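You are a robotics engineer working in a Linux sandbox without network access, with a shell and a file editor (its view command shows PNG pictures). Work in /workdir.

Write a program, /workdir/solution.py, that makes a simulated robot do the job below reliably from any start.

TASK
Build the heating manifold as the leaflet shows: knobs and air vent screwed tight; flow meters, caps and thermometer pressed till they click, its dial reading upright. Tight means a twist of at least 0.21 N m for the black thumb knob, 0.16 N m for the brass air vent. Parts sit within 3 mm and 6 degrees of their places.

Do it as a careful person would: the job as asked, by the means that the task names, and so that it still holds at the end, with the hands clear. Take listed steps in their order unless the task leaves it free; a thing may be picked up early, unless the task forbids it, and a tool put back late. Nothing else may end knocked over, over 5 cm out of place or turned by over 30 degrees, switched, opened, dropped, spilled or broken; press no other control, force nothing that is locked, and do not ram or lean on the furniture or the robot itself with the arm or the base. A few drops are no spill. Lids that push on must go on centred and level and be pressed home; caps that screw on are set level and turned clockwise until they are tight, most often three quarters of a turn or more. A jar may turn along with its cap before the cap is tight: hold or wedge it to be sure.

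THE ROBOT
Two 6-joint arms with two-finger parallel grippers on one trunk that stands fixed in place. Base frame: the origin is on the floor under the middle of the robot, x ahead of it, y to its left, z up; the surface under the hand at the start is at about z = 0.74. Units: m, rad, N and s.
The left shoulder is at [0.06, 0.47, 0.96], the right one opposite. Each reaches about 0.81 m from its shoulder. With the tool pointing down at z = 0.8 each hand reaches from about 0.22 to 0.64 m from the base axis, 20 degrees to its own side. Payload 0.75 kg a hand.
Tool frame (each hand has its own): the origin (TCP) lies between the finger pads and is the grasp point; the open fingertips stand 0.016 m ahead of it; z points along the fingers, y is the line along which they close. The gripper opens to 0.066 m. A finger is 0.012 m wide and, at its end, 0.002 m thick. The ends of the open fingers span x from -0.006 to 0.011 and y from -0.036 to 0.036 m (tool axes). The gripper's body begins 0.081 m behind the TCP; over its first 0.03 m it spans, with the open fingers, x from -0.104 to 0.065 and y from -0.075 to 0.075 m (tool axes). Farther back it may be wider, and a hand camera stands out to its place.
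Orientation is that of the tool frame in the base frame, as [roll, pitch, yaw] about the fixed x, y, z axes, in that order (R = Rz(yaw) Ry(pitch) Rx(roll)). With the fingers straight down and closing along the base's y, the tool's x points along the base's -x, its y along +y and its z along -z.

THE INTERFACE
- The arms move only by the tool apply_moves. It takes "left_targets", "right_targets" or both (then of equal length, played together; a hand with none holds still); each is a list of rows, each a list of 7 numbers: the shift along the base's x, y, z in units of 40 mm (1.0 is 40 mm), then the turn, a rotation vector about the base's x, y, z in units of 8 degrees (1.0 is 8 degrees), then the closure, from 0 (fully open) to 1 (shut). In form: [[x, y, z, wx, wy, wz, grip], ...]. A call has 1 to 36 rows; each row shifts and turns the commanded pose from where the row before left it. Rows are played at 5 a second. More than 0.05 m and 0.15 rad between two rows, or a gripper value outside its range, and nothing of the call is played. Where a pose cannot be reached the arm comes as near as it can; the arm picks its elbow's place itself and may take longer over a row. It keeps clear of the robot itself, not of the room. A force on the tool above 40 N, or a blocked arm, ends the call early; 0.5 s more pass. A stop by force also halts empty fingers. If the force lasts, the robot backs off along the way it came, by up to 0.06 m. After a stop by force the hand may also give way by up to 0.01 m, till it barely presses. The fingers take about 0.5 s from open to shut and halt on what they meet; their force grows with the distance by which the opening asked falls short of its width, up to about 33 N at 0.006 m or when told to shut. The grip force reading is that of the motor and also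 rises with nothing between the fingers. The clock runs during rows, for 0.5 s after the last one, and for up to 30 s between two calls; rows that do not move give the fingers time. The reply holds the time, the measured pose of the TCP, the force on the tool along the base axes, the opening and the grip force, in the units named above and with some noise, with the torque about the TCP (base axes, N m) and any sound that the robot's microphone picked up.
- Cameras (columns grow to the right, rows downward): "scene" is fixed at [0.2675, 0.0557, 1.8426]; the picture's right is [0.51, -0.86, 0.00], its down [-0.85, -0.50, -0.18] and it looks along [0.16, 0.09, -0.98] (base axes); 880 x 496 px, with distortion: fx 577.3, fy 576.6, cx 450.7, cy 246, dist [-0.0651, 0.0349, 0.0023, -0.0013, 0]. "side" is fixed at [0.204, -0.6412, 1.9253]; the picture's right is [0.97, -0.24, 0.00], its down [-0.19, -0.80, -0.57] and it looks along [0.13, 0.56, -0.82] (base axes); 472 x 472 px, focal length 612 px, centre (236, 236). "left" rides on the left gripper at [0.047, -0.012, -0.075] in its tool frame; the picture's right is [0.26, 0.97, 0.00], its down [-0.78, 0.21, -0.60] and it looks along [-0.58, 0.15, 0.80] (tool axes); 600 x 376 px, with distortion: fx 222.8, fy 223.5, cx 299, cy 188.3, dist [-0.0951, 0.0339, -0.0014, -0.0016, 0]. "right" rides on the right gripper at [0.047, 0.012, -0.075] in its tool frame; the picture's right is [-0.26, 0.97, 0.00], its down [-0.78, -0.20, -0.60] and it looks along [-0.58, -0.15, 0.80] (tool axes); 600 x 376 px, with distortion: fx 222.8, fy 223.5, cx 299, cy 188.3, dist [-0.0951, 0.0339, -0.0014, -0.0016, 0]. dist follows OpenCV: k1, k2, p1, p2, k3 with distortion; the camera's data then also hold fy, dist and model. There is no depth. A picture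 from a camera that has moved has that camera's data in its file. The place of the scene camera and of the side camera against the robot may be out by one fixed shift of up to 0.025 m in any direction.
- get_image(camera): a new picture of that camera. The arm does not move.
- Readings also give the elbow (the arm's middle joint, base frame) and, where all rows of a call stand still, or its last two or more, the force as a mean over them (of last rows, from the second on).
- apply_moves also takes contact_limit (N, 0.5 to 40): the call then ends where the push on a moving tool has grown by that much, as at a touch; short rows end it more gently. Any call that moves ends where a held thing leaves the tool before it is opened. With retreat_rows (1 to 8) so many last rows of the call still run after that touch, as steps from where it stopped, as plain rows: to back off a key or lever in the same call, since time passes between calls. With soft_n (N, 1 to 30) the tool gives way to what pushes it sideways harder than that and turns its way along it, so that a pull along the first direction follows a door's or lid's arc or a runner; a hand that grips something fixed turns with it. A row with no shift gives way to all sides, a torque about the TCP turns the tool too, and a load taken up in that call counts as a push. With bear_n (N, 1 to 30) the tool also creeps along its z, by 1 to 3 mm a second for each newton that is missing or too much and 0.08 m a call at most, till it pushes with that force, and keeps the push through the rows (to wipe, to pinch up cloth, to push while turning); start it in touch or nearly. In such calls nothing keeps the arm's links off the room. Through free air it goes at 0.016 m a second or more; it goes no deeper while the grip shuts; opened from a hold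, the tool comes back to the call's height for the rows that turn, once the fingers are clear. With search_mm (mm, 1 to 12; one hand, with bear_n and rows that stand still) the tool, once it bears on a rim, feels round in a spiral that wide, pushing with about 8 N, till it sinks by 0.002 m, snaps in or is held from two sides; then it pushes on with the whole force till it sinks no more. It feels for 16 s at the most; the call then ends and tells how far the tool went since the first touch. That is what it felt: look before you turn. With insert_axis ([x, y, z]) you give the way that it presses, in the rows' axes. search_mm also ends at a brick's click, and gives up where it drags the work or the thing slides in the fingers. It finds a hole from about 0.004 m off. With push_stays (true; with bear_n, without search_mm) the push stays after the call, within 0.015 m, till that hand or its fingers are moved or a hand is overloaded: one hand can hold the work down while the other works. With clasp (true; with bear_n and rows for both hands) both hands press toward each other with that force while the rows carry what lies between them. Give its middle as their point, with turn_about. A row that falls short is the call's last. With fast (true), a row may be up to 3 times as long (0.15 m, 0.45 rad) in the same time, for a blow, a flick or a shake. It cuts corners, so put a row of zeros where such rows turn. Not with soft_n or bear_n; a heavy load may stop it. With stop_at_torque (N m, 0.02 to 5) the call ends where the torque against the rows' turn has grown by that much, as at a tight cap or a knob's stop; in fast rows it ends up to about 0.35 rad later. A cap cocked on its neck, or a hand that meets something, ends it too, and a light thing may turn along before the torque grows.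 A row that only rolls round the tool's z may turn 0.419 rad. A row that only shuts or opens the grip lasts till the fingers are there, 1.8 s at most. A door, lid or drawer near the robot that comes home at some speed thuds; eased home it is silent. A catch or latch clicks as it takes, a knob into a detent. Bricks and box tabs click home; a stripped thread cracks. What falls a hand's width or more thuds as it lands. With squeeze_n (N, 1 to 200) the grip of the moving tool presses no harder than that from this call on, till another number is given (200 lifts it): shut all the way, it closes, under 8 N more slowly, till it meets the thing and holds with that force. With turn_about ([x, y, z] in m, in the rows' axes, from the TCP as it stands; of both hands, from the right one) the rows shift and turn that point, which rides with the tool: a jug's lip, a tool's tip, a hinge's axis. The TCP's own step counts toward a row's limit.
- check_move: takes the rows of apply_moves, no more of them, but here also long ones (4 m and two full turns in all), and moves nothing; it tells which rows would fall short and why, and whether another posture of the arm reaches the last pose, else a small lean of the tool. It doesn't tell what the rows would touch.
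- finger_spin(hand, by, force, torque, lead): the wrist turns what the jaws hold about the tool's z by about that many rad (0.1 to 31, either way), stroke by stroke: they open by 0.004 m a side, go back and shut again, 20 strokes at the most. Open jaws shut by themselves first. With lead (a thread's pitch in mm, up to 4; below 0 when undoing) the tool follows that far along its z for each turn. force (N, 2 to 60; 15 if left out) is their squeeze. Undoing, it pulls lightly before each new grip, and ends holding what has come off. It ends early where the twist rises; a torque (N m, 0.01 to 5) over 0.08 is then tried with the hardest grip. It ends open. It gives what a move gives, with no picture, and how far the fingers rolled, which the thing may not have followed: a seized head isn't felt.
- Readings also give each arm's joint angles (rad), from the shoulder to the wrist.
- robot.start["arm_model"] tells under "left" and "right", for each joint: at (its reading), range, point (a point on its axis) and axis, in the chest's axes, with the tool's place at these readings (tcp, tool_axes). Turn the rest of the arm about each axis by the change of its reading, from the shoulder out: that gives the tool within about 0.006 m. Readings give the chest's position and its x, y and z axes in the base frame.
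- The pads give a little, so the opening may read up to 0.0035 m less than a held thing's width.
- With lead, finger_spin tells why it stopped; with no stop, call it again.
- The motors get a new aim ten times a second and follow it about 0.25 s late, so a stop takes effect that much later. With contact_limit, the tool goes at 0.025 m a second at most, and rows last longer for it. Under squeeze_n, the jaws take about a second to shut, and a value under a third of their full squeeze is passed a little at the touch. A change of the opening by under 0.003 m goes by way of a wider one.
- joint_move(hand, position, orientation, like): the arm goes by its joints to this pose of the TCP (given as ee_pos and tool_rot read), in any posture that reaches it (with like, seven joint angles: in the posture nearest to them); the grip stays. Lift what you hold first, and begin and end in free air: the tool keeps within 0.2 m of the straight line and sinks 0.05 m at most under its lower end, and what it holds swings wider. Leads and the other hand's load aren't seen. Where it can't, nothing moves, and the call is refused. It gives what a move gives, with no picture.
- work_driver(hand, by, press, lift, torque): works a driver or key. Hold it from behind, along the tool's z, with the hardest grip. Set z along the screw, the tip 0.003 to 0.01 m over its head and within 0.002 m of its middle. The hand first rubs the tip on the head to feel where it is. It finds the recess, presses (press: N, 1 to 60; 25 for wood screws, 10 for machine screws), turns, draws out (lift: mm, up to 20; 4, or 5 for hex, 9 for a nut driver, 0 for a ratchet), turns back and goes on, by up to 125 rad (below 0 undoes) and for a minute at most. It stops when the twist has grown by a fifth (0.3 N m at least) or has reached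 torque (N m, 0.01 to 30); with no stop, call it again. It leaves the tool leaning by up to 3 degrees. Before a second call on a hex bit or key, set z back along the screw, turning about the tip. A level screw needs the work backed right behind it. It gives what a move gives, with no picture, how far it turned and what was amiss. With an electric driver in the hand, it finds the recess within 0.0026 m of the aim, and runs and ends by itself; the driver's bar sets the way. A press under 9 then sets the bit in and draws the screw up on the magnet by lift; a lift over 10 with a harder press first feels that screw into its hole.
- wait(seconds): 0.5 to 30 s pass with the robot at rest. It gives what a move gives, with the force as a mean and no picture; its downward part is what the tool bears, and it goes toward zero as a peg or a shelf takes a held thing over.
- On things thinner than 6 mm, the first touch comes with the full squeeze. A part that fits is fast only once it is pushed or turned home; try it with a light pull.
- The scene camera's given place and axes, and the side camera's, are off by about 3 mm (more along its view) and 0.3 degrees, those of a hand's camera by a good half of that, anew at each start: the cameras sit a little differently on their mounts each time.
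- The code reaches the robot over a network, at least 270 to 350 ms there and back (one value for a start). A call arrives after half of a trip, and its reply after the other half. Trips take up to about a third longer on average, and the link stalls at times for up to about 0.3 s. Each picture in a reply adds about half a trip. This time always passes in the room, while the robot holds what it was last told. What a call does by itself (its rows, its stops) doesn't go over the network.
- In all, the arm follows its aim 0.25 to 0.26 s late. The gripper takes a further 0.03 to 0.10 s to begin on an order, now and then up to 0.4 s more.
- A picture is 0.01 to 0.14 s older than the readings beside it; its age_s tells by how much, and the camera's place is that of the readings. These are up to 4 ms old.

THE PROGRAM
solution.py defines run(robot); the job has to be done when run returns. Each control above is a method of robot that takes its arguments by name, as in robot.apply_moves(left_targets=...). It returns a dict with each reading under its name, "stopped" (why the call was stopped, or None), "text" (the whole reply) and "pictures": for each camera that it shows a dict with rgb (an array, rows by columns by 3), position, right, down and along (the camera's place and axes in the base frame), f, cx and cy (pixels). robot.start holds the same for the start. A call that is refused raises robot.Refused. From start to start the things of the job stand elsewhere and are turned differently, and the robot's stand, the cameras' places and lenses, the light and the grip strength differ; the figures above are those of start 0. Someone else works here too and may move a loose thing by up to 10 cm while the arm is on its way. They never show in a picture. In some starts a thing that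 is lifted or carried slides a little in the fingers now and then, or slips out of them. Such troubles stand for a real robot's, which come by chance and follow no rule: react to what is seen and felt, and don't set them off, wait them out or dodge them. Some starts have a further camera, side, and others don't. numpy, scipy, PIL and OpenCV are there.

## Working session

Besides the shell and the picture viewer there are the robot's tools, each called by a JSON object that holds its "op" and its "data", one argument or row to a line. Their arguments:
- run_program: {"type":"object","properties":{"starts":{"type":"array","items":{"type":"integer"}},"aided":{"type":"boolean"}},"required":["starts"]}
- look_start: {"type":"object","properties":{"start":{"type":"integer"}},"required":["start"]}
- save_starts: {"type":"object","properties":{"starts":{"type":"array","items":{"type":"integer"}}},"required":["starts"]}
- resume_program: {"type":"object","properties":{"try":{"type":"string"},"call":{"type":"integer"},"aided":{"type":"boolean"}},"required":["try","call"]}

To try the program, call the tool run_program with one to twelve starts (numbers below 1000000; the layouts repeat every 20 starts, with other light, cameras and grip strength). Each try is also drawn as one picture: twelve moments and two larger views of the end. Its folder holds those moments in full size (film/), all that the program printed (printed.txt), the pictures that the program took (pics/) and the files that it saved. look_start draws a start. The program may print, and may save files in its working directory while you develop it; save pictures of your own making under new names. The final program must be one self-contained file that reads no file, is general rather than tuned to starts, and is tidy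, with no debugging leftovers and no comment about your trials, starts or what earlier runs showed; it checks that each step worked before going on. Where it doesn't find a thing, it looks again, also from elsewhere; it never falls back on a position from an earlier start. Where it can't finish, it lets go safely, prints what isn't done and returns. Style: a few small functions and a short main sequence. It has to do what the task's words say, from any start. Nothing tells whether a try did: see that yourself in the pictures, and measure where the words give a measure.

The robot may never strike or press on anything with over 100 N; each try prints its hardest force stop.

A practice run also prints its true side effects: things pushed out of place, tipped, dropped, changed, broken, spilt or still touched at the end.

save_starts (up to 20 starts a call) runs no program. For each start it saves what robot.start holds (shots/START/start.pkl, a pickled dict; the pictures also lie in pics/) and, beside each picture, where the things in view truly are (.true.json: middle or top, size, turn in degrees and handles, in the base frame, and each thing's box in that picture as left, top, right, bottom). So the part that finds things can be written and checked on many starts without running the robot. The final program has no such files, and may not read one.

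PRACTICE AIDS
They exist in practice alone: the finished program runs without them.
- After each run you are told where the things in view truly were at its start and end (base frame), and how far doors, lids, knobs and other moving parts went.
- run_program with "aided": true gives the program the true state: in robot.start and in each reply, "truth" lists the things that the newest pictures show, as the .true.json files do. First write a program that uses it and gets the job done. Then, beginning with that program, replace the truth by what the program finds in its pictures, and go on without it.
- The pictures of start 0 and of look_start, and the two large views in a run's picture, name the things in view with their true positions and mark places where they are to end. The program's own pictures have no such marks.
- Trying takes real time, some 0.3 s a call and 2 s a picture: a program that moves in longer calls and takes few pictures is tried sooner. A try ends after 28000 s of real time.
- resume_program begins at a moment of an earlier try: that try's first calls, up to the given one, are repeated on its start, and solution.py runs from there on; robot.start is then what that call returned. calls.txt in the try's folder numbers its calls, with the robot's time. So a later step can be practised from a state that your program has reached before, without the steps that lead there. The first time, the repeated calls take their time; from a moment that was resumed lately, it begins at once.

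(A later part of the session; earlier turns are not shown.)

View /workdir/runs/040_start263/film.png

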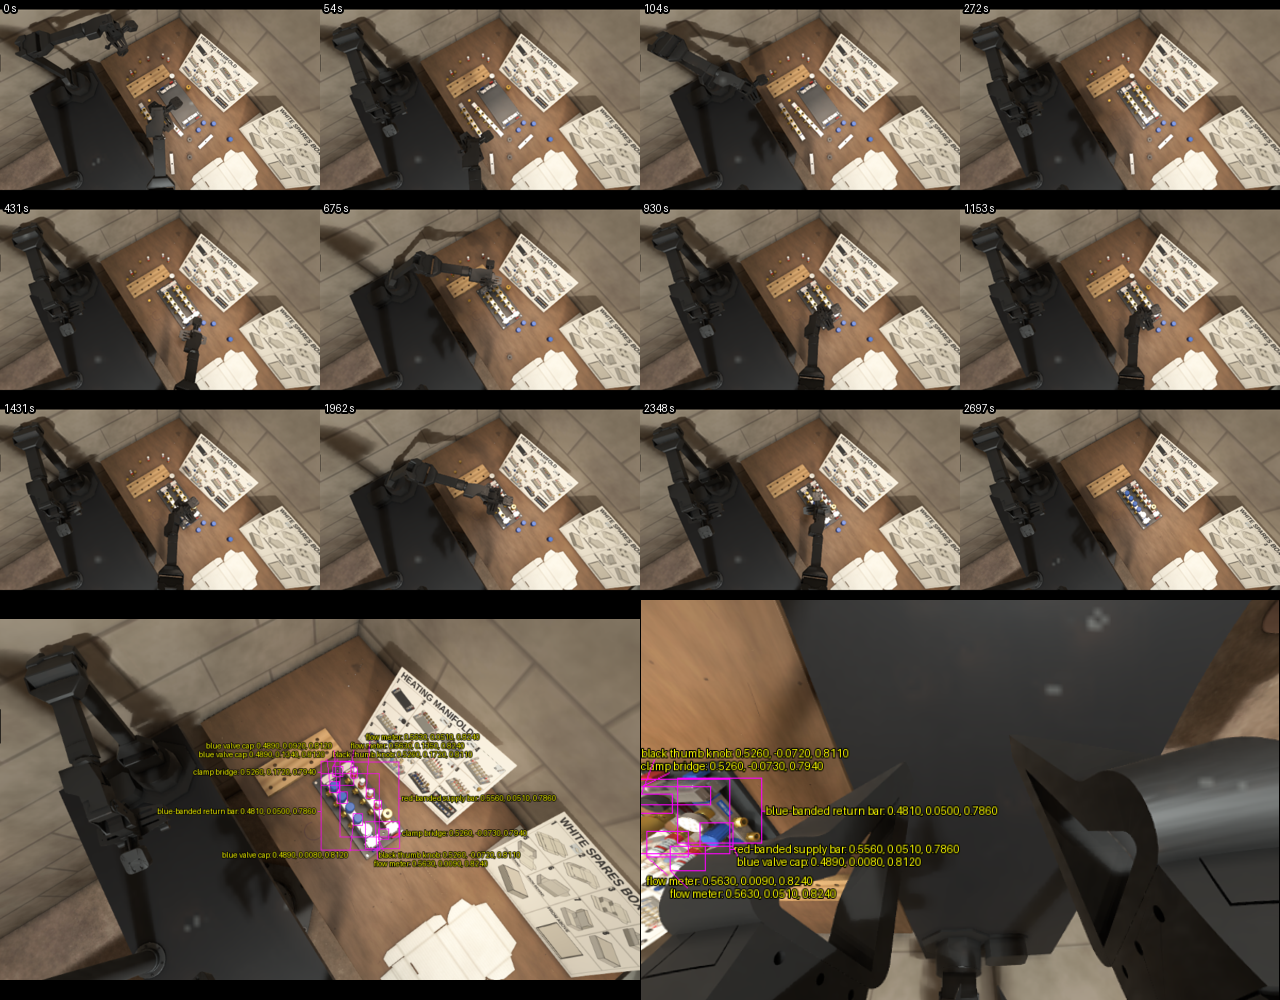

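{"op": "run_program", "data": {
  "starts": [280,284,285,287,290,293,296]
}}

```text
start 280: the program ran to its end; ended at 2851 s after 1307 calls; force stops 2, the hardest at 40 N; side effects: none; picture: runs/041_start280/film.png
truly, at the start (base frame, m): red-banded supply bar middle [0.374, 0.113, 0.762], turned -92.0 degrees; blue-banded return bar middle [0.29, 0.049, 0.762], turned -86.0 degrees; clamp bridge middle [0.331, -0.21, 0.747], turned 17.0 degrees; clamp bridge middle [0.5, -0.119, 0.747], turned 98.0 degrees; brass valve insert middle [0.367, 0.492, 0.754], turned -83.0 degrees; brass valve insert middle [0.518, 0.265, 0.754], turned -8.0 degrees; brass valve insert middle [0.428, 0.056, 0.754], turned -10.0 degrees; brass valve insert middle [0.468, 0.516, 0.754], turned -95.0 degrees; black thumb knob middle [0.644, -0.203, 0.749], turned 107.0 degrees; black thumb knob middle [0.64, -0.092, 0.749], turned -36.0 degrees; flow meter middle [0.255, 0.349, 0.769], turned 24.0 degrees; blue valve cap middle [0.515, -0.217, 0.757], turned -168.0 degrees; flow meter middle [0.271, 0.276, 0.769], turned 14.0 degrees; blue valve cap middle [0.639, 0.044, 0.757], turned -170.0 degrees; flow meter middle [0.286, 0.43, 0.769], turned -91.0 degrees; blue valve cap middle [0.41, -0.175, 0.757], turned -148.0 degrees
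truly, at the end (base frame, m): red-banded supply bar middle [0.555, 0.101, 0.786], turned -90.0 degrees; blue-banded return bar middle [0.481, 0.101, 0.786], turned -90.0 degrees; clamp bridge middle [0.525, -0.022, 0.794], turned 90.0 degrees; clamp bridge middle [0.525, 0.222, 0.794], turned -90.0 degrees; brass valve insert middle [0.489, 0.142, 0.809], turned -121.0 degrees; brass valve insert middle [0.489, 0.185, 0.809], turned 173.0 degrees; brass valve insert middle [0.488, 0.059, 0.809], turned -20.0 degrees; brass valve insert middle [0.489, 0.1, 0.809], turned -137.0 degrees; black thumb knob middle [0.526, 0.222, 0.811], turned 122.0 degrees; black thumb knob middle [0.526, -0.022, 0.811], turned -105.0 degrees; flow meter middle [0.563, 0.143, 0.824], turned 114.0 degrees; blue valve cap middle [0.489, 0.185, 0.812], turned -159.0 degrees; flow meter middle [0.563, 0.059, 0.824], turned 137.0 degrees; blue valve cap middle [0.489, 0.059, 0.812], turned -89.0 degrees; flow meter middle [0.563, 0.101, 0.824], turned -1.0 degrees; blue valve cap middle [0.489, 0.101, 0.812], turned -6.0 degrees
Step 6, knob: stopped in row 8 (right hand): the force on the tool passed its limit at 40 N (the readings are from after the stop); the commanded pose is now the measured one
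Step 6, knob: stopped in row 3 (right hand): the force on the tool passed its limit at 40 N (the readings are from after the stop); the commanded pose is now the measured one
The manifold is built.

start 284: the program ran to its end; ended at 2790 s after 1212 calls; force stops 1, the hardest at 40 N; side effects: none; picture: runs/041_start284/film.png
truly, at the start (base frame, m): red-banded supply bar middle [0.314, 0.036, 0.762], turned -90.0 degrees; blue-banded return bar middle [0.246, 0.059, 0.762], turned 91.0 degrees; clamp bridge middle [0.367, -0.154, 0.747], turned 66.0 degrees; clamp bridge middle [0.327, -0.27, 0.747], turned -173.0 degrees; brass valve insert middle [0.59, 0.295, 0.754], turned 33.0 degrees; brass valve insert middle [0.451, 0.457, 0.754], turned -77.0 degrees; brass valve insert middle [0.39, 0.063, 0.754], turned -169.0 degrees; brass valve insert middle [0.585, 0.1, 0.754], turned 66.0 degrees; black thumb knob middle [0.422, -0.269, 0.749], turned -29.0 degrees; black thumb knob middle [0.493, -0.192, 0.749], turned 75.0 degrees; flow meter middle [0.469, 0.379, 0.769], turned 153.0 degrees; blue valve cap middle [0.267, -0.266, 0.757], turned 56.0 degrees; flow meter middle [0.424, 0.409, 0.769], turned 80.0 degrees; blue valve cap middle [0.236, -0.143, 0.757], turned -24.0 degrees; flow meter middle [0.613, 0.427, 0.769], turned 150.0 degrees; blue valve cap middle [0.605, 0.049, 0.757], turned 1.0 degrees
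truly, at the end (base frame, m): red-banded supply bar middle [0.505, 0.051, 0.786], turned -90.0 degrees; blue-banded return bar middle [0.431, 0.05, 0.786], turned -90.0 degrees; clamp bridge middle [0.476, -0.072, 0.794], turned -90.0 degrees; clamp bridge middle [0.477, 0.172, 0.794], turned -90.0 degrees; brass valve insert middle [0.439, 0.008, 0.809], turned 4.0 degrees; brass valve insert middle [0.439, 0.05, 0.809], turned -127.0 degrees; brass valve insert middle [0.439, 0.134, 0.809], turned 22.0 degrees; brass valve insert middle [0.439, 0.092, 0.809], turned 115.0 degrees; black thumb knob middle [0.476, -0.072, 0.811], turned -78.0 degrees; black thumb knob middle [0.476, 0.172, 0.811], turned 70.0 degrees; flow meter middle [0.513, 0.093, 0.824], turned 153.0 degrees; blue valve cap middle [0.439, 0.134, 0.812], turned -74.0 degrees; flow meter middle [0.513, 0.135, 0.824], turned 50.0 degrees; blue valve cap middle [0.439, 0.092, 0.812], turned -164.0 degrees; flow meter middle [0.513, 0.051, 0.824], turned 121.0 degrees; blue valve cap middle [0.439, 0.008, 0.812], turned -49.0 degrees
Step 7, vent: stopped in row 6 (right hand): the force on the tool passed its limit at 40 N (the readings are from after the stop); the commanded pose is now the measured one
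Step 15, insert: the insert slipped
The manifold is built.

start 285: the program ran to its end; ended at 2267 s after 1001 calls; force stops 0; side effects: none; picture: runs/041_start285/film.png
truly, at the start (base frame, m): red-banded supply bar middle [0.335, 0.05, 0.762], turned -90.0 degrees; blue-banded return bar middle [0.257, -0.023, 0.762], turned 96.0 degrees; clamp bridge middle [0.383, -0.002, 0.747], turned -1.0 degrees; clamp bridge middle [0.235, -0.253, 0.747], turned 8.0 degrees; brass valve insert middle [0.42, 0.372, 0.754], turned 102.0 degrees; brass valve insert middle [0.23, 0.221, 0.754], turned -21.0 degrees; brass valve insert middle [0.608, 0.254, 0.754], turned -49.0 degrees; brass valve insert middle [0.432, 0.216, 0.754], turned -96.0 degrees; black thumb knob middle [0.671, -0.175, 0.749], turned -138.0 degrees; black thumb knob middle [0.437, -0.287, 0.749], turned -67.0 degrees; flow meter middle [0.59, 0.404, 0.769], turned 95.0 degrees; blue valve cap middle [0.439, -0.176, 0.757], turned 142.0 degrees; flow meter middle [0.538, 0.404, 0.75], turned 2.0 degrees; blue valve cap middle [0.317, -0.255, 0.757], turned -176.0 degrees; flow meter middle [0.224, 0.35, 0.769], turned -68.0 degrees; blue valve cap middle [0.602, 0.151, 0.757], turned 69.0 degrees
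truly, at the end (base frame, m): red-banded supply bar middle [0.505, 0.051, 0.786], turned -90.0 degrees; blue-banded return bar middle [0.431, 0.051, 0.786], turned -90.0 degrees; clamp bridge middle [0.477, 0.172, 0.794], turned 90.0 degrees; clamp bridge middle [0.476, -0.072, 0.794], turned -90.0 degrees; brass valve insert middle [0.439, 0.05, 0.809], turned 123.0 degrees; brass valve insert middle [0.439, 0.093, 0.809], turned -91.0 degrees; brass valve insert middle [0.439, 0.134, 0.809], turned -56.0 degrees; black thumb knob middle [0.476, -0.072, 0.811], turned -167.0 degrees; black thumb knob middle [0.476, 0.172, 0.811], turned -46.0 degrees; flow meter middle [0.513, 0.009, 0.824], turned 25.0 degrees; blue valve cap middle [0.439, 0.008, 0.812], turned 171.0 degrees; flow meter middle [0.513, 0.135, 0.824], turned 152.0 degrees; blue valve cap middle [0.439, 0.092, 0.812], turned -17.0 degrees; flow meter middle [0.513, 0.093, 0.824], turned 20.0 degrees; blue valve cap middle [0.439, 0.134, 0.812], turned 100.0 degrees; flow meter middle [0.513, 0.051, 0.824], turned 179.0 degrees
The manifold is built.

start 287: the program ran to its end; ended at 2486 s after 1136 calls; force stops 0; side effects: none; picture: runs/041_start287/film.png
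truly, at the start (base frame, m): red-banded supply bar middle [0.345, 0.017, 0.762], turned -82.0 degrees; blue-banded return bar middle [0.241, -0.008, 0.762], turned -86.0 degrees; clamp bridge middle [0.476, -0.214, 0.747], turned -101.0 degrees; clamp bridge middle [0.323, -0.3, 0.747], turned -73.0 degrees; brass valve insert middle [0.271, 0.172, 0.754], turned 29.0 degrees; brass valve insert middle [0.606, 0.409, 0.754], turned 110.0 degrees; brass valve insert middle [0.594, 0.073, 0.754], turned -20.0 degrees; brass valve insert middle [0.536, 0.377, 0.754], turned 16.0 degrees; black thumb knob middle [0.66, -0.233, 0.749], turned 109.0 degrees; black thumb knob middle [0.262, -0.186, 0.749], turned 58.0 degrees; flow meter middle [0.219, 0.218, 0.769], turned 98.0 degrees; blue valve cap middle [0.575, -0.315, 0.757], turned 44.0 degrees; flow meter middle [0.629, 0.263, 0.769], turned -68.0 degrees; blue valve cap middle [0.327, -0.222, 0.757], turned -132.0 degrees; flow meter middle [0.29, 0.422, 0.769], turned -170.0 degrees; blue valve cap middle [0.685, -0.136, 0.757], turned -21.0 degrees
truly, at the end (base frame, m): red-banded supply bar middle [0.506, 0.049, 0.786], turned -90.0 degrees; blue-banded return bar middle [0.432, 0.05, 0.786], turned -90.0 degrees; clamp bridge middle [0.476, -0.072, 0.794], turned -90.0 degrees; clamp bridge middle [0.476, 0.171, 0.794], turned 90.0 degrees; brass valve insert middle [0.439, 0.134, 0.809], turned 48.0 degrees; brass valve insert middle [0.439, 0.008, 0.809], turned 70.0 degrees; brass valve insert middle [0.439, 0.05, 0.809], turned 110.0 degrees; brass valve insert middle [0.439, 0.092, 0.809], turned -23.0 degrees; black thumb knob middle [0.476, 0.172, 0.811], turned 152.0 degrees; black thumb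 knob middle [0.476, -0.072, 0.811], turned -77.0 degrees; flow meter middle [0.513, 0.091, 0.824], turned -171.0 degrees; blue valve cap middle [0.439, 0.008, 0.812], turned 75.0 degrees; flow meter middle [0.513, 0.007, 0.824], turned -98.0 degrees; blue valve cap middle [0.439, 0.092, 0.812], turned 110.0 degrees; flow meter middle [0.513, 0.133, 0.824], turned -130.0 degrees; blue valve cap middle [0.439, 0.134, 0.812], turned 8.0 degrees
The manifold is built.

start 290: the program ran to its end; ended at 1651 s after 611 calls; force stops 0; side effects: none; picture: runs/041_start290/film.png
truly, at the start (base frame, m): red-banded supply bar middle [0.336, 0.05, 0.762], turned -90.0 degrees; blue-banded return bar middle [0.269, 0.051, 0.762], turned 92.0 degrees; clamp bridge middle [0.312, -0.232, 0.747], turned 2.0 degrees; clamp bridge middle [0.329, -0.129, 0.747], turned 104.0 degrees; brass valve insert middle [0.389, 0.133, 0.754], turned -128.0 degrees; brass valve insert middle [0.324, 0.455, 0.754], turned 49.0 degrees; brass valve insert middle [0.57, 0.193, 0.754], turned 148.0 degrees; brass valve insert middle [0.61, 0.252, 0.754], turned 126.0 degrees; black thumb knob middle [0.386, -0.186, 0.749], turned 23.0 degrees; black thumb knob middle [0.45, -0.143, 0.749], turned 3.0 degrees; flow meter middle [0.481, 0.425, 0.769], turned 29.0 degrees; blue valve cap middle [0.592, -0.008, 0.757], turned -1.0 degrees; flow meter middle [0.228, 0.407, 0.769], turned 124.0 degrees; blue valve cap middle [0.592, -0.315, 0.757], turned -171.0 degrees; flow meter middle [0.257, 0.4, 0.75], turned 170.0 degrees; blue valve cap middle [0.45, -0.199, 0.757], turned -180.0 degrees
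truly, at the end (base frame, m): red-banded supply bar middle [0.505, 0.049, 0.786], turned -90.0 degrees; blue-banded return bar middle [0.432, 0.049, 0.786], turned -90.0 degrees; clamp bridge middle [0.547, 0.235, 0.75], turned -93.0 degrees; clamp bridge middle [0.526, 0.153, 0.794], turned 84.0 degrees; brass valve insert middle [0.389, 0.133, 0.754], turned -128.0 degrees; brass valve insert middle [0.324, 0.455, 0.754], turned 49.0 degrees; brass valve insert middle [0.57, 0.193, 0.754], turned 148.0 degrees; brass valve insert middle [0.61, 0.253, 0.754], turned 126.0 degrees; black thumb knob middle [0.386, -0.186, 0.749], turned 23.0 degrees; black thumb knob middle [0.45, -0.143, 0.749], turned 3.0 degrees; flow meter middle [0.481, 0.425, 0.769], turned 29.0 degrees; blue valve cap middle [0.591, -0.173, 0.757], turned 28.0 degrees; flow meter middle [0.228, 0.407, 0.769], turned 124.0 degrees; blue valve cap middle [0.592, -0.315, 0.757], turned -171.0 degrees; flow meter middle [0.257, 0.4, 0.75], turned 170.0 degrees; blue valve cap middle [0.45, -0.199, 0.757], turned -180.0 degrees
Step 3, bridge: the bridge is not where it was
Step 3, bridge: the bridge does not sit in its place
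Step 3, bridge: the bridge does not go in
Step 3, bridge: the bridge does not sit in its place
Step 3, bridge: no way to take the bridge
Step 3, bridge: the fingers missed the bridge
Step 3, bridge: no way to take the bridge
Step 3, bridge: no way to take the bridge
Not done: bridge, bridge, knob, knob, vent, flow meter, flow meter, flow meter, flow meter, insert, insert, insert, insert, cap, cap, cap, cap, thermometer

start 293: the program ran to its end; ended at 2473 s after 1094 calls; force stops 0; side effects: none; picture: runs/041_start293/film.png
truly, at the start (base frame, m): red-banded supply bar middle [0.385, 0.078, 0.762], turned 102.0 degrees; blue-banded return bar middle [0.287, 0.055, 0.762], turned -88.0 degrees; clamp bridge middle [0.404, -0.159, 0.747], turned -149.0 degrees; clamp bridge middle [0.287, -0.191, 0.747], turned -17.0 degrees; brass valve insert middle [0.259, 0.305, 0.754], turned 137.0 degrees; brass valve insert middle [0.571, 0.395, 0.754], turned -13.0 degrees; brass valve insert middle [0.258, 0.237, 0.754], turned 28.0 degrees; brass valve insert middle [0.484, 0.265, 0.761], turned -90.0 degrees; black thumb knob middle [0.543, -0.209, 0.749], turned -85.0 degrees; black thumb knob middle [0.486, -0.152, 0.749], turned 71.0 degrees; flow meter middle [0.563, 0.213, 0.769], turned 56.0 degrees; blue valve cap middle [0.377, -0.258, 0.757], turned 107.0 degrees; flow meter middle [0.427, 0.414, 0.769], turned 71.0 degrees; blue valve cap middle [0.614, -0.166, 0.757], turned -152.0 degrees; flow meter middle [0.521, 0.448, 0.769], turned 6.0 degrees; blue valve cap middle [0.651, 0.029, 0.757], turned 52.0 degrees
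truly, at the end (base frame, m): red-banded supply bar middle [0.556, 0.049, 0.786], turned -90.0 degrees; blue-banded return bar middle [0.482, 0.05, 0.786], turned -90.0 degrees; clamp bridge middle [0.527, -0.072, 0.794], turned -90.0 degrees; clamp bridge middle [0.526, 0.171, 0.794], turned 90.0 degrees; brass valve insert middle [0.489, 0.134, 0.809], turned 157.0 degrees; brass valve insert middle [0.489, 0.008, 0.809], turned -82.0 degrees; brass valve insert middle [0.489, 0.092, 0.809], turned 99.0 degrees; brass valve insert middle [0.489, 0.05, 0.809], turned -109.0 degrees; black thumb knob middle [0.526, -0.072, 0.811], turned -116.0 degrees; black thumb knob middle [0.526, 0.172, 0.811], turned 68.0 degrees; flow meter middle [0.563, 0.091, 0.824], turned 86.0 degrees; blue valve cap middle [0.489, 0.092, 0.812], turned -92.0 degrees; flow meter middle [0.563, 0.007, 0.824], turned -159.0 degrees; blue valve cap middle [0.489, 0.05, 0.812], turned -144.0 degrees; flow meter middle [0.563, 0.133, 0.824], turned -50.0 degrees; blue valve cap middle [0.489, 0.008, 0.812], turned 82.0 degrees
The manifold is built.

start 296: the program ran to its end; ended at 2811 s after 1191 calls; force stops 0; side effects: none; picture: runs/041_start296/film.png
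truly, at the start (base frame, m): red-banded supply bar middle [0.337, 0.029, 0.762], turned -91.0 degrees; blue-banded return bar middle [0.246, 0.067, 0.762], turned -87.0 degrees; clamp bridge middle [0.367, -0.292, 0.747], turned -77.0 degrees; clamp bridge middle [0.268, -0.156, 0.747], turned 94.0 degrees; brass valve insert middle [0.333, 0.199, 0.754], turned -171.0 degrees; brass valve insert middle [0.203, 0.248, 0.754], turned 74.0 degrees; brass valve insert middle [0.568, 0.301, 0.749], turned 87.0 degrees; brass valve insert middle [0.393, 0.396, 0.754], turned -29.0 degrees; black thumb knob middle [0.688, -0.205, 0.749], turned 57.0 degrees; black thumb knob middle [0.359, -0.162, 0.749], turned -178.0 degrees; flow meter middle [0.323, 0.461, 0.769], turned 94.0 degrees; blue valve cap middle [0.596, -0.186, 0.757], turned 56.0 degrees; flow meter middle [0.597, 0.362, 0.75], turned -71.0 degrees; blue valve cap middle [0.329, -0.225, 0.757], turned 17.0 degrees; flow meter middle [0.27, 0.469, 0.769], turned -57.0 degrees; blue valve cap middle [0.42, -0.169, 0.757], turned 108.0 degrees
truly, at the end (base frame, m): red-banded supply bar middle [0.506, 0.049, 0.786], turned -90.0 degrees; blue-banded return bar middle [0.432, 0.05, 0.786], turned -90.0 degrees; clamp bridge middle [0.476, 0.172, 0.794], turned 89.0 degrees; clamp bridge middle [0.475, -0.073, 0.794], turned 90.0 degrees; brass valve insert middle [0.439, 0.008, 0.809], turned 139.0 degrees; brass valve insert middle [0.439, 0.092, 0.809], turned 123.0 degrees; brass valve insert middle [0.439, 0.134, 0.809], turned -40.0 degrees; brass valve insert middle [0.439, 0.05, 0.809], turned -109.0 degrees; black thumb knob middle [0.476, -0.072, 0.811], turned -15.0 degrees; black thumb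 knob middle [0.476, 0.172, 0.811], turned 61.0 degrees; flow meter middle [0.513, 0.049, 0.824], turned 164.0 degrees; blue valve cap middle [0.439, 0.008, 0.812], turned 77.0 degrees; flow meter middle [0.513, 0.133, 0.824], turned 151.0 degrees; blue valve cap middle [0.439, 0.092, 0.812], turned 177.0 degrees; flow meter middle [0.513, 0.091, 0.824], turned -177.0 degrees; blue valve cap middle [0.439, 0.134, 0.812], turned 29.0 degrees
Step 4, bridge: the bridge is not where it was
The manifold is built.
```

```bash
cd /workdir; cp solution.py keep/solution_041.py
cd runs/041_start290; cat printed.txt | head -3; awk '{print $1,$2,$4,$5,$6,$7,$8}' calls.txt | awk '$3=="get_image"{printf "%s@%d ",$1,$2} END{print ""}' | cut -c1-2500; ls pics | grep png | sort -n | tr '\n' ' ' | sed 's/.png//g; s/_right/r/g; s/_left/l/g; s/_scene/S/g'; grep -n -i "stop" ../041_start280/calls.txt ../041_start284/calls.txt | cut -c1-140
```

```text
Step 3, bridge: the bridge is not where it was
Step 3, bridge: the bridge does not sit in its place
Step 3, bridge: the bridge does not go in
3@13 5@21 7@26 9@31 11@38 13@43 15@48 17@53 20@67 22@72 24@78 26@84 28@87 30@91 32@96 34@100 36@105 39@149 42@152 46@158 48@163 58@179 62@195 65@199 69@205 72@211 74@214 86@231 89@243 92@247 98@256 102@269 104@271 118@291 121@309 123@316 125@323 127@327 129@333 131@340 133@345 135@349 137@355 140@369 142@374 144@380 146@386 148@389 150@393 152@398 154@402 156@407 159@445 162@449 166@455 168@461 178@476 181@491 184@495 195@511 198@521 200@523 209@542 211@545 213@547 216@557 218@563 220@568 222@573 224@580 226@585 228@589 230@595 233@609 235@614 237@620 239@625 241@629 243@633 245@638 247@642 249@646 252@691 255@694 264@708 267@716 269@718 284@749 286@751 288@754 300@777 302@780 304@783 317@807 319@810 321@816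 332@839 334@842 336@845 349@870 351@872 353@875 362@894 366@905 368@912 370@916 372@922 374@929 376@934 378@938 380@944 383@958 385@963 387@969 389@974 391@978 393@982 395@988 397@992 399@996 402@1040 405@1044 409@1050 412@1060 422@1077 424@1082 427@1085 431@1092 434@1100 436@1102 450@1128 452@1130 454@1133 457@1142 459@1149 461@1153 463@1159 465@1166 467@1170 469@1175 471@1181 474@1195 476@1200 478@1206 480@1211 482@1215 484@1219 486@1224 488@1228 490@1232 492@1269 494@1276 496@1280 498@1286 500@1293 502@1297 504@1302 506@1308 509@1322 511@1327 513@1333 515@1338 517@1342 519@1346 521@1351 523@1355 525@1360 528@1403 531@1409 542@1432 544@1438 546@1443 548@1449 550@1456 552@1460 554@1465 556@1471 559@1485 561@1490 563@1496 565@1501 567@1505 569@1509 571@1514 573@1518 575@1522 577@1554 579@1561 581@1565 583@1571 585@1578 587@1583 589@1587 591@1593 594@1607 596@1612 598@1617 600@1622 602@1627 604@1631 606@1636 608@1640 610@1644 
000l 000r 000S 000_side 005S 008r 010r 013r 016r 018r 021r 024r 029l 032l 035l 038l 040l 043l 046l 048l 051l 056r 059r 064r 066r 078r 083l 087l 091l 095l 097l 110l 114l 117l 124l 128l 131l 146l 150r 152S 154r 156r 159r 161r 163r 165r 168r 171l 174l 176l 178l 180l 182l 185l 187l 189l 193r 196r 200r 202r 213r 216l 220l 231l 234l 237l 246l 248l 250l 254S 256r 258r 260r 262r 264r 267r 269r 272l 274l 276l 279l 281l 283l 285l 287l 289l 293l 296l 305l 308l 310l 326l 328l 330l 343l 345l 347l 360l 362l 365l 376l 378l 380l 394l 396l 398l 407l 412S 414r 416r 418r 420r 422r 424r 426r 430l 432l 434l 436l 438l 440l 442l 444l 446l 450l 453l 457l 460l 470l 472l 475l 479l 483l 485l 499l 501l 503l 506S 508r 510r 512r 514r 516r 518r 520r 523l 525l 528l 530l 532l 534l 536l 538l 540l 542S 544r 546r 548r 550r 552r 554r 556r 559l 561l 563l 566l 568l 570l 572l 574l 576l 579l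 583l 594S 596r 598r 600r 602r 604r 606r 608r 611l 613l 615l 617l 619l 622l 624l 626l 628l 630S 632r 634r 636r 638r 640r 642r 644r 647l 649l 651l 653l 655l 657l 659l 662l 664l 
```

```bash
cd /workdir; cat > pp.py <<'E'
# python3 pp.py RUNFOLDER cols scale n n n ... -> v/a.png
import sys,glob,cv2,numpy as np
f,cols,sc=sys.argv[1],int(sys.argv[2]),float(sys.argv[3]);ims=[]
for n in sys.argv[4:]:
    p=glob.glob('runs/%s/pics/%03d_*.png'%(f,int(n)))[0];im=cv2.resize(cv2.imread(p),(int(600*sc),int(376*sc)),interpolation=cv2.INTER_AREA);cv2.putText(im,n,(5,18),0,.6,(0,255,255),2);ims.append(im)
while len(ims)%cols: ims.append(0*ims[0])
cv2.imwrite('v/a.png',np.vstack([np.hstack(ims[i:i+cols]) for i in range(0,len(ims),cols)]))
E
python3 pp.py 041_start290 3 0.8 213 216 220 231 234 237 246 248 250; head -3 runs/041_start280/calls.txt; cat runs/041_start290/pics/237_left.json | tr -d ' \n' | cut -c1-600
```

```text
1 6.9 s apply_moves
2 13.9 s apply_moves
3 14.2 s get_image
{"position":[0.4385,0.1638,0.923],"right":[-0.2943,0.955,-0.0378],"down":[0.7967,0.267,0.5422],"along":[0.5279,0.1294,-0.8394],"f":222.8,"cx":299.0,"cy":188.3,"fy":223.5,"dist":[-0.0951,0.0339,-0.0014,-0.0016,0],"model":"radial","age_s":0.095}
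```

View /workdir/v/a.png

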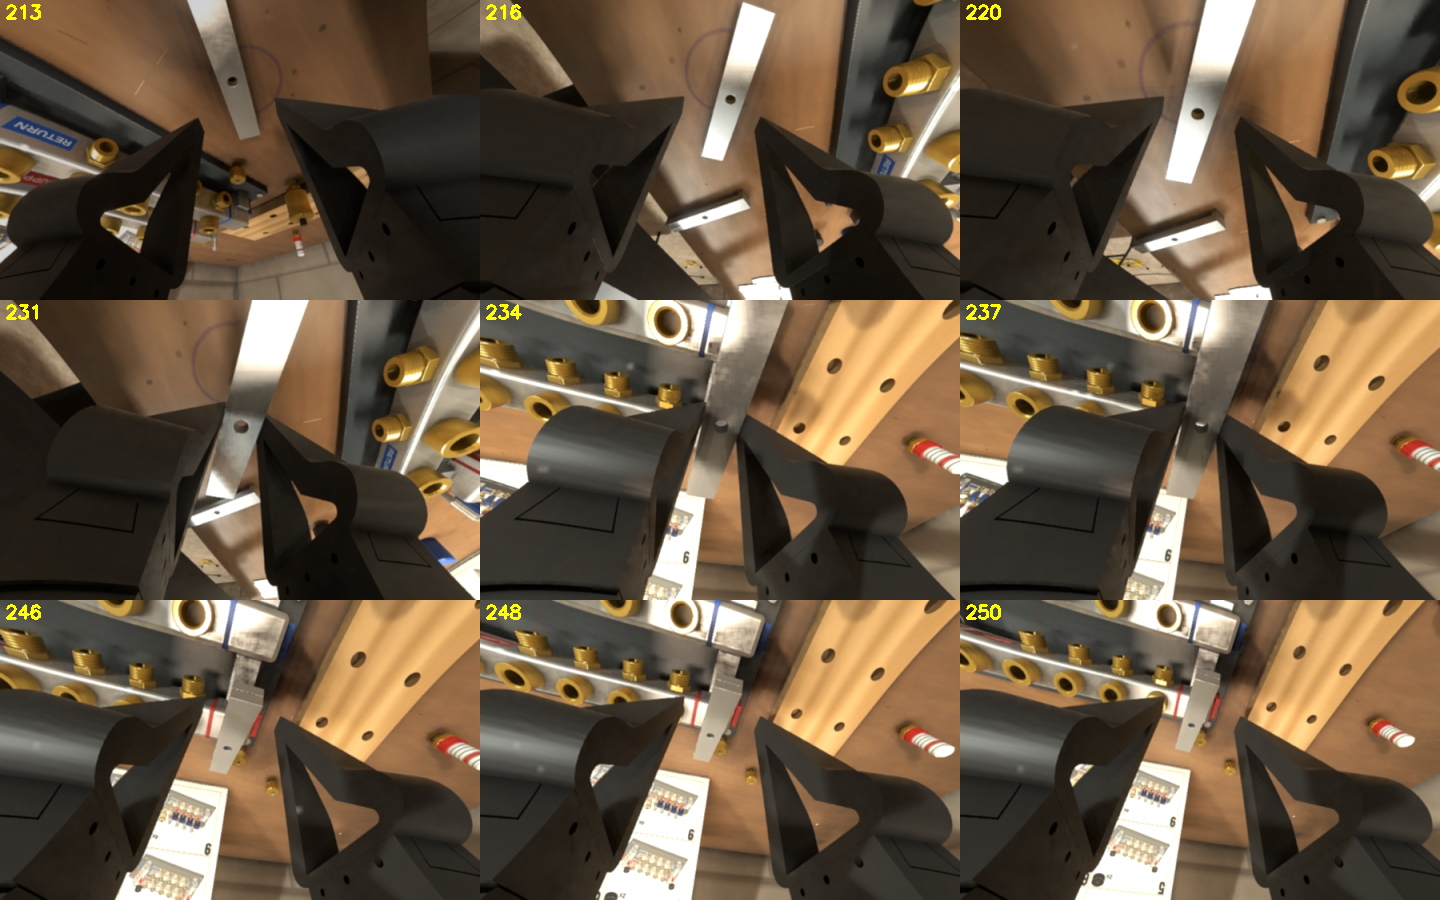

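```bash
cd /workdir; python3 pp.py 041_start290 3 0.8 293 305 308 310 326 330 398 407 485; sed -n '199,210p;268,286p' runs/041_start290/calls.txt | tr '\n' ';'
```

```text
199 523.3 s apply_moves;200 523.7 s get_image;201 525.6 s apply_moves;202 527.3 s apply_moves;203 529.1 s apply_moves;204 533.2 s apply_moves;205 537.2 s apply_moves;206 539.5 s apply_moves;207 540.8 s apply_moves;208 542.6 s apply_moves;209 542.9 s get_image;210 545.0 s apply_moves;268 718.3 s apply_moves;269 718.6 s get_image;270 720.6 s apply_moves;271 722.0 s apply_moves;272 723.3 s apply_moves;273 724.5 s apply_moves;274 725.8 s apply_moves;275 727.0 s apply_moves;276 728.3 s apply_moves;277 730.1 s apply_moves;278 732.2 s apply_moves;279 736.2 s apply_moves;280 738.3 s apply_moves;281 742.3 s apply_moves;282 746.4 s apply_moves;283 748.6 s apply_moves;284 749.0 s get_image;285 751.6 s apply_moves;286 751.9 s get_image;
```

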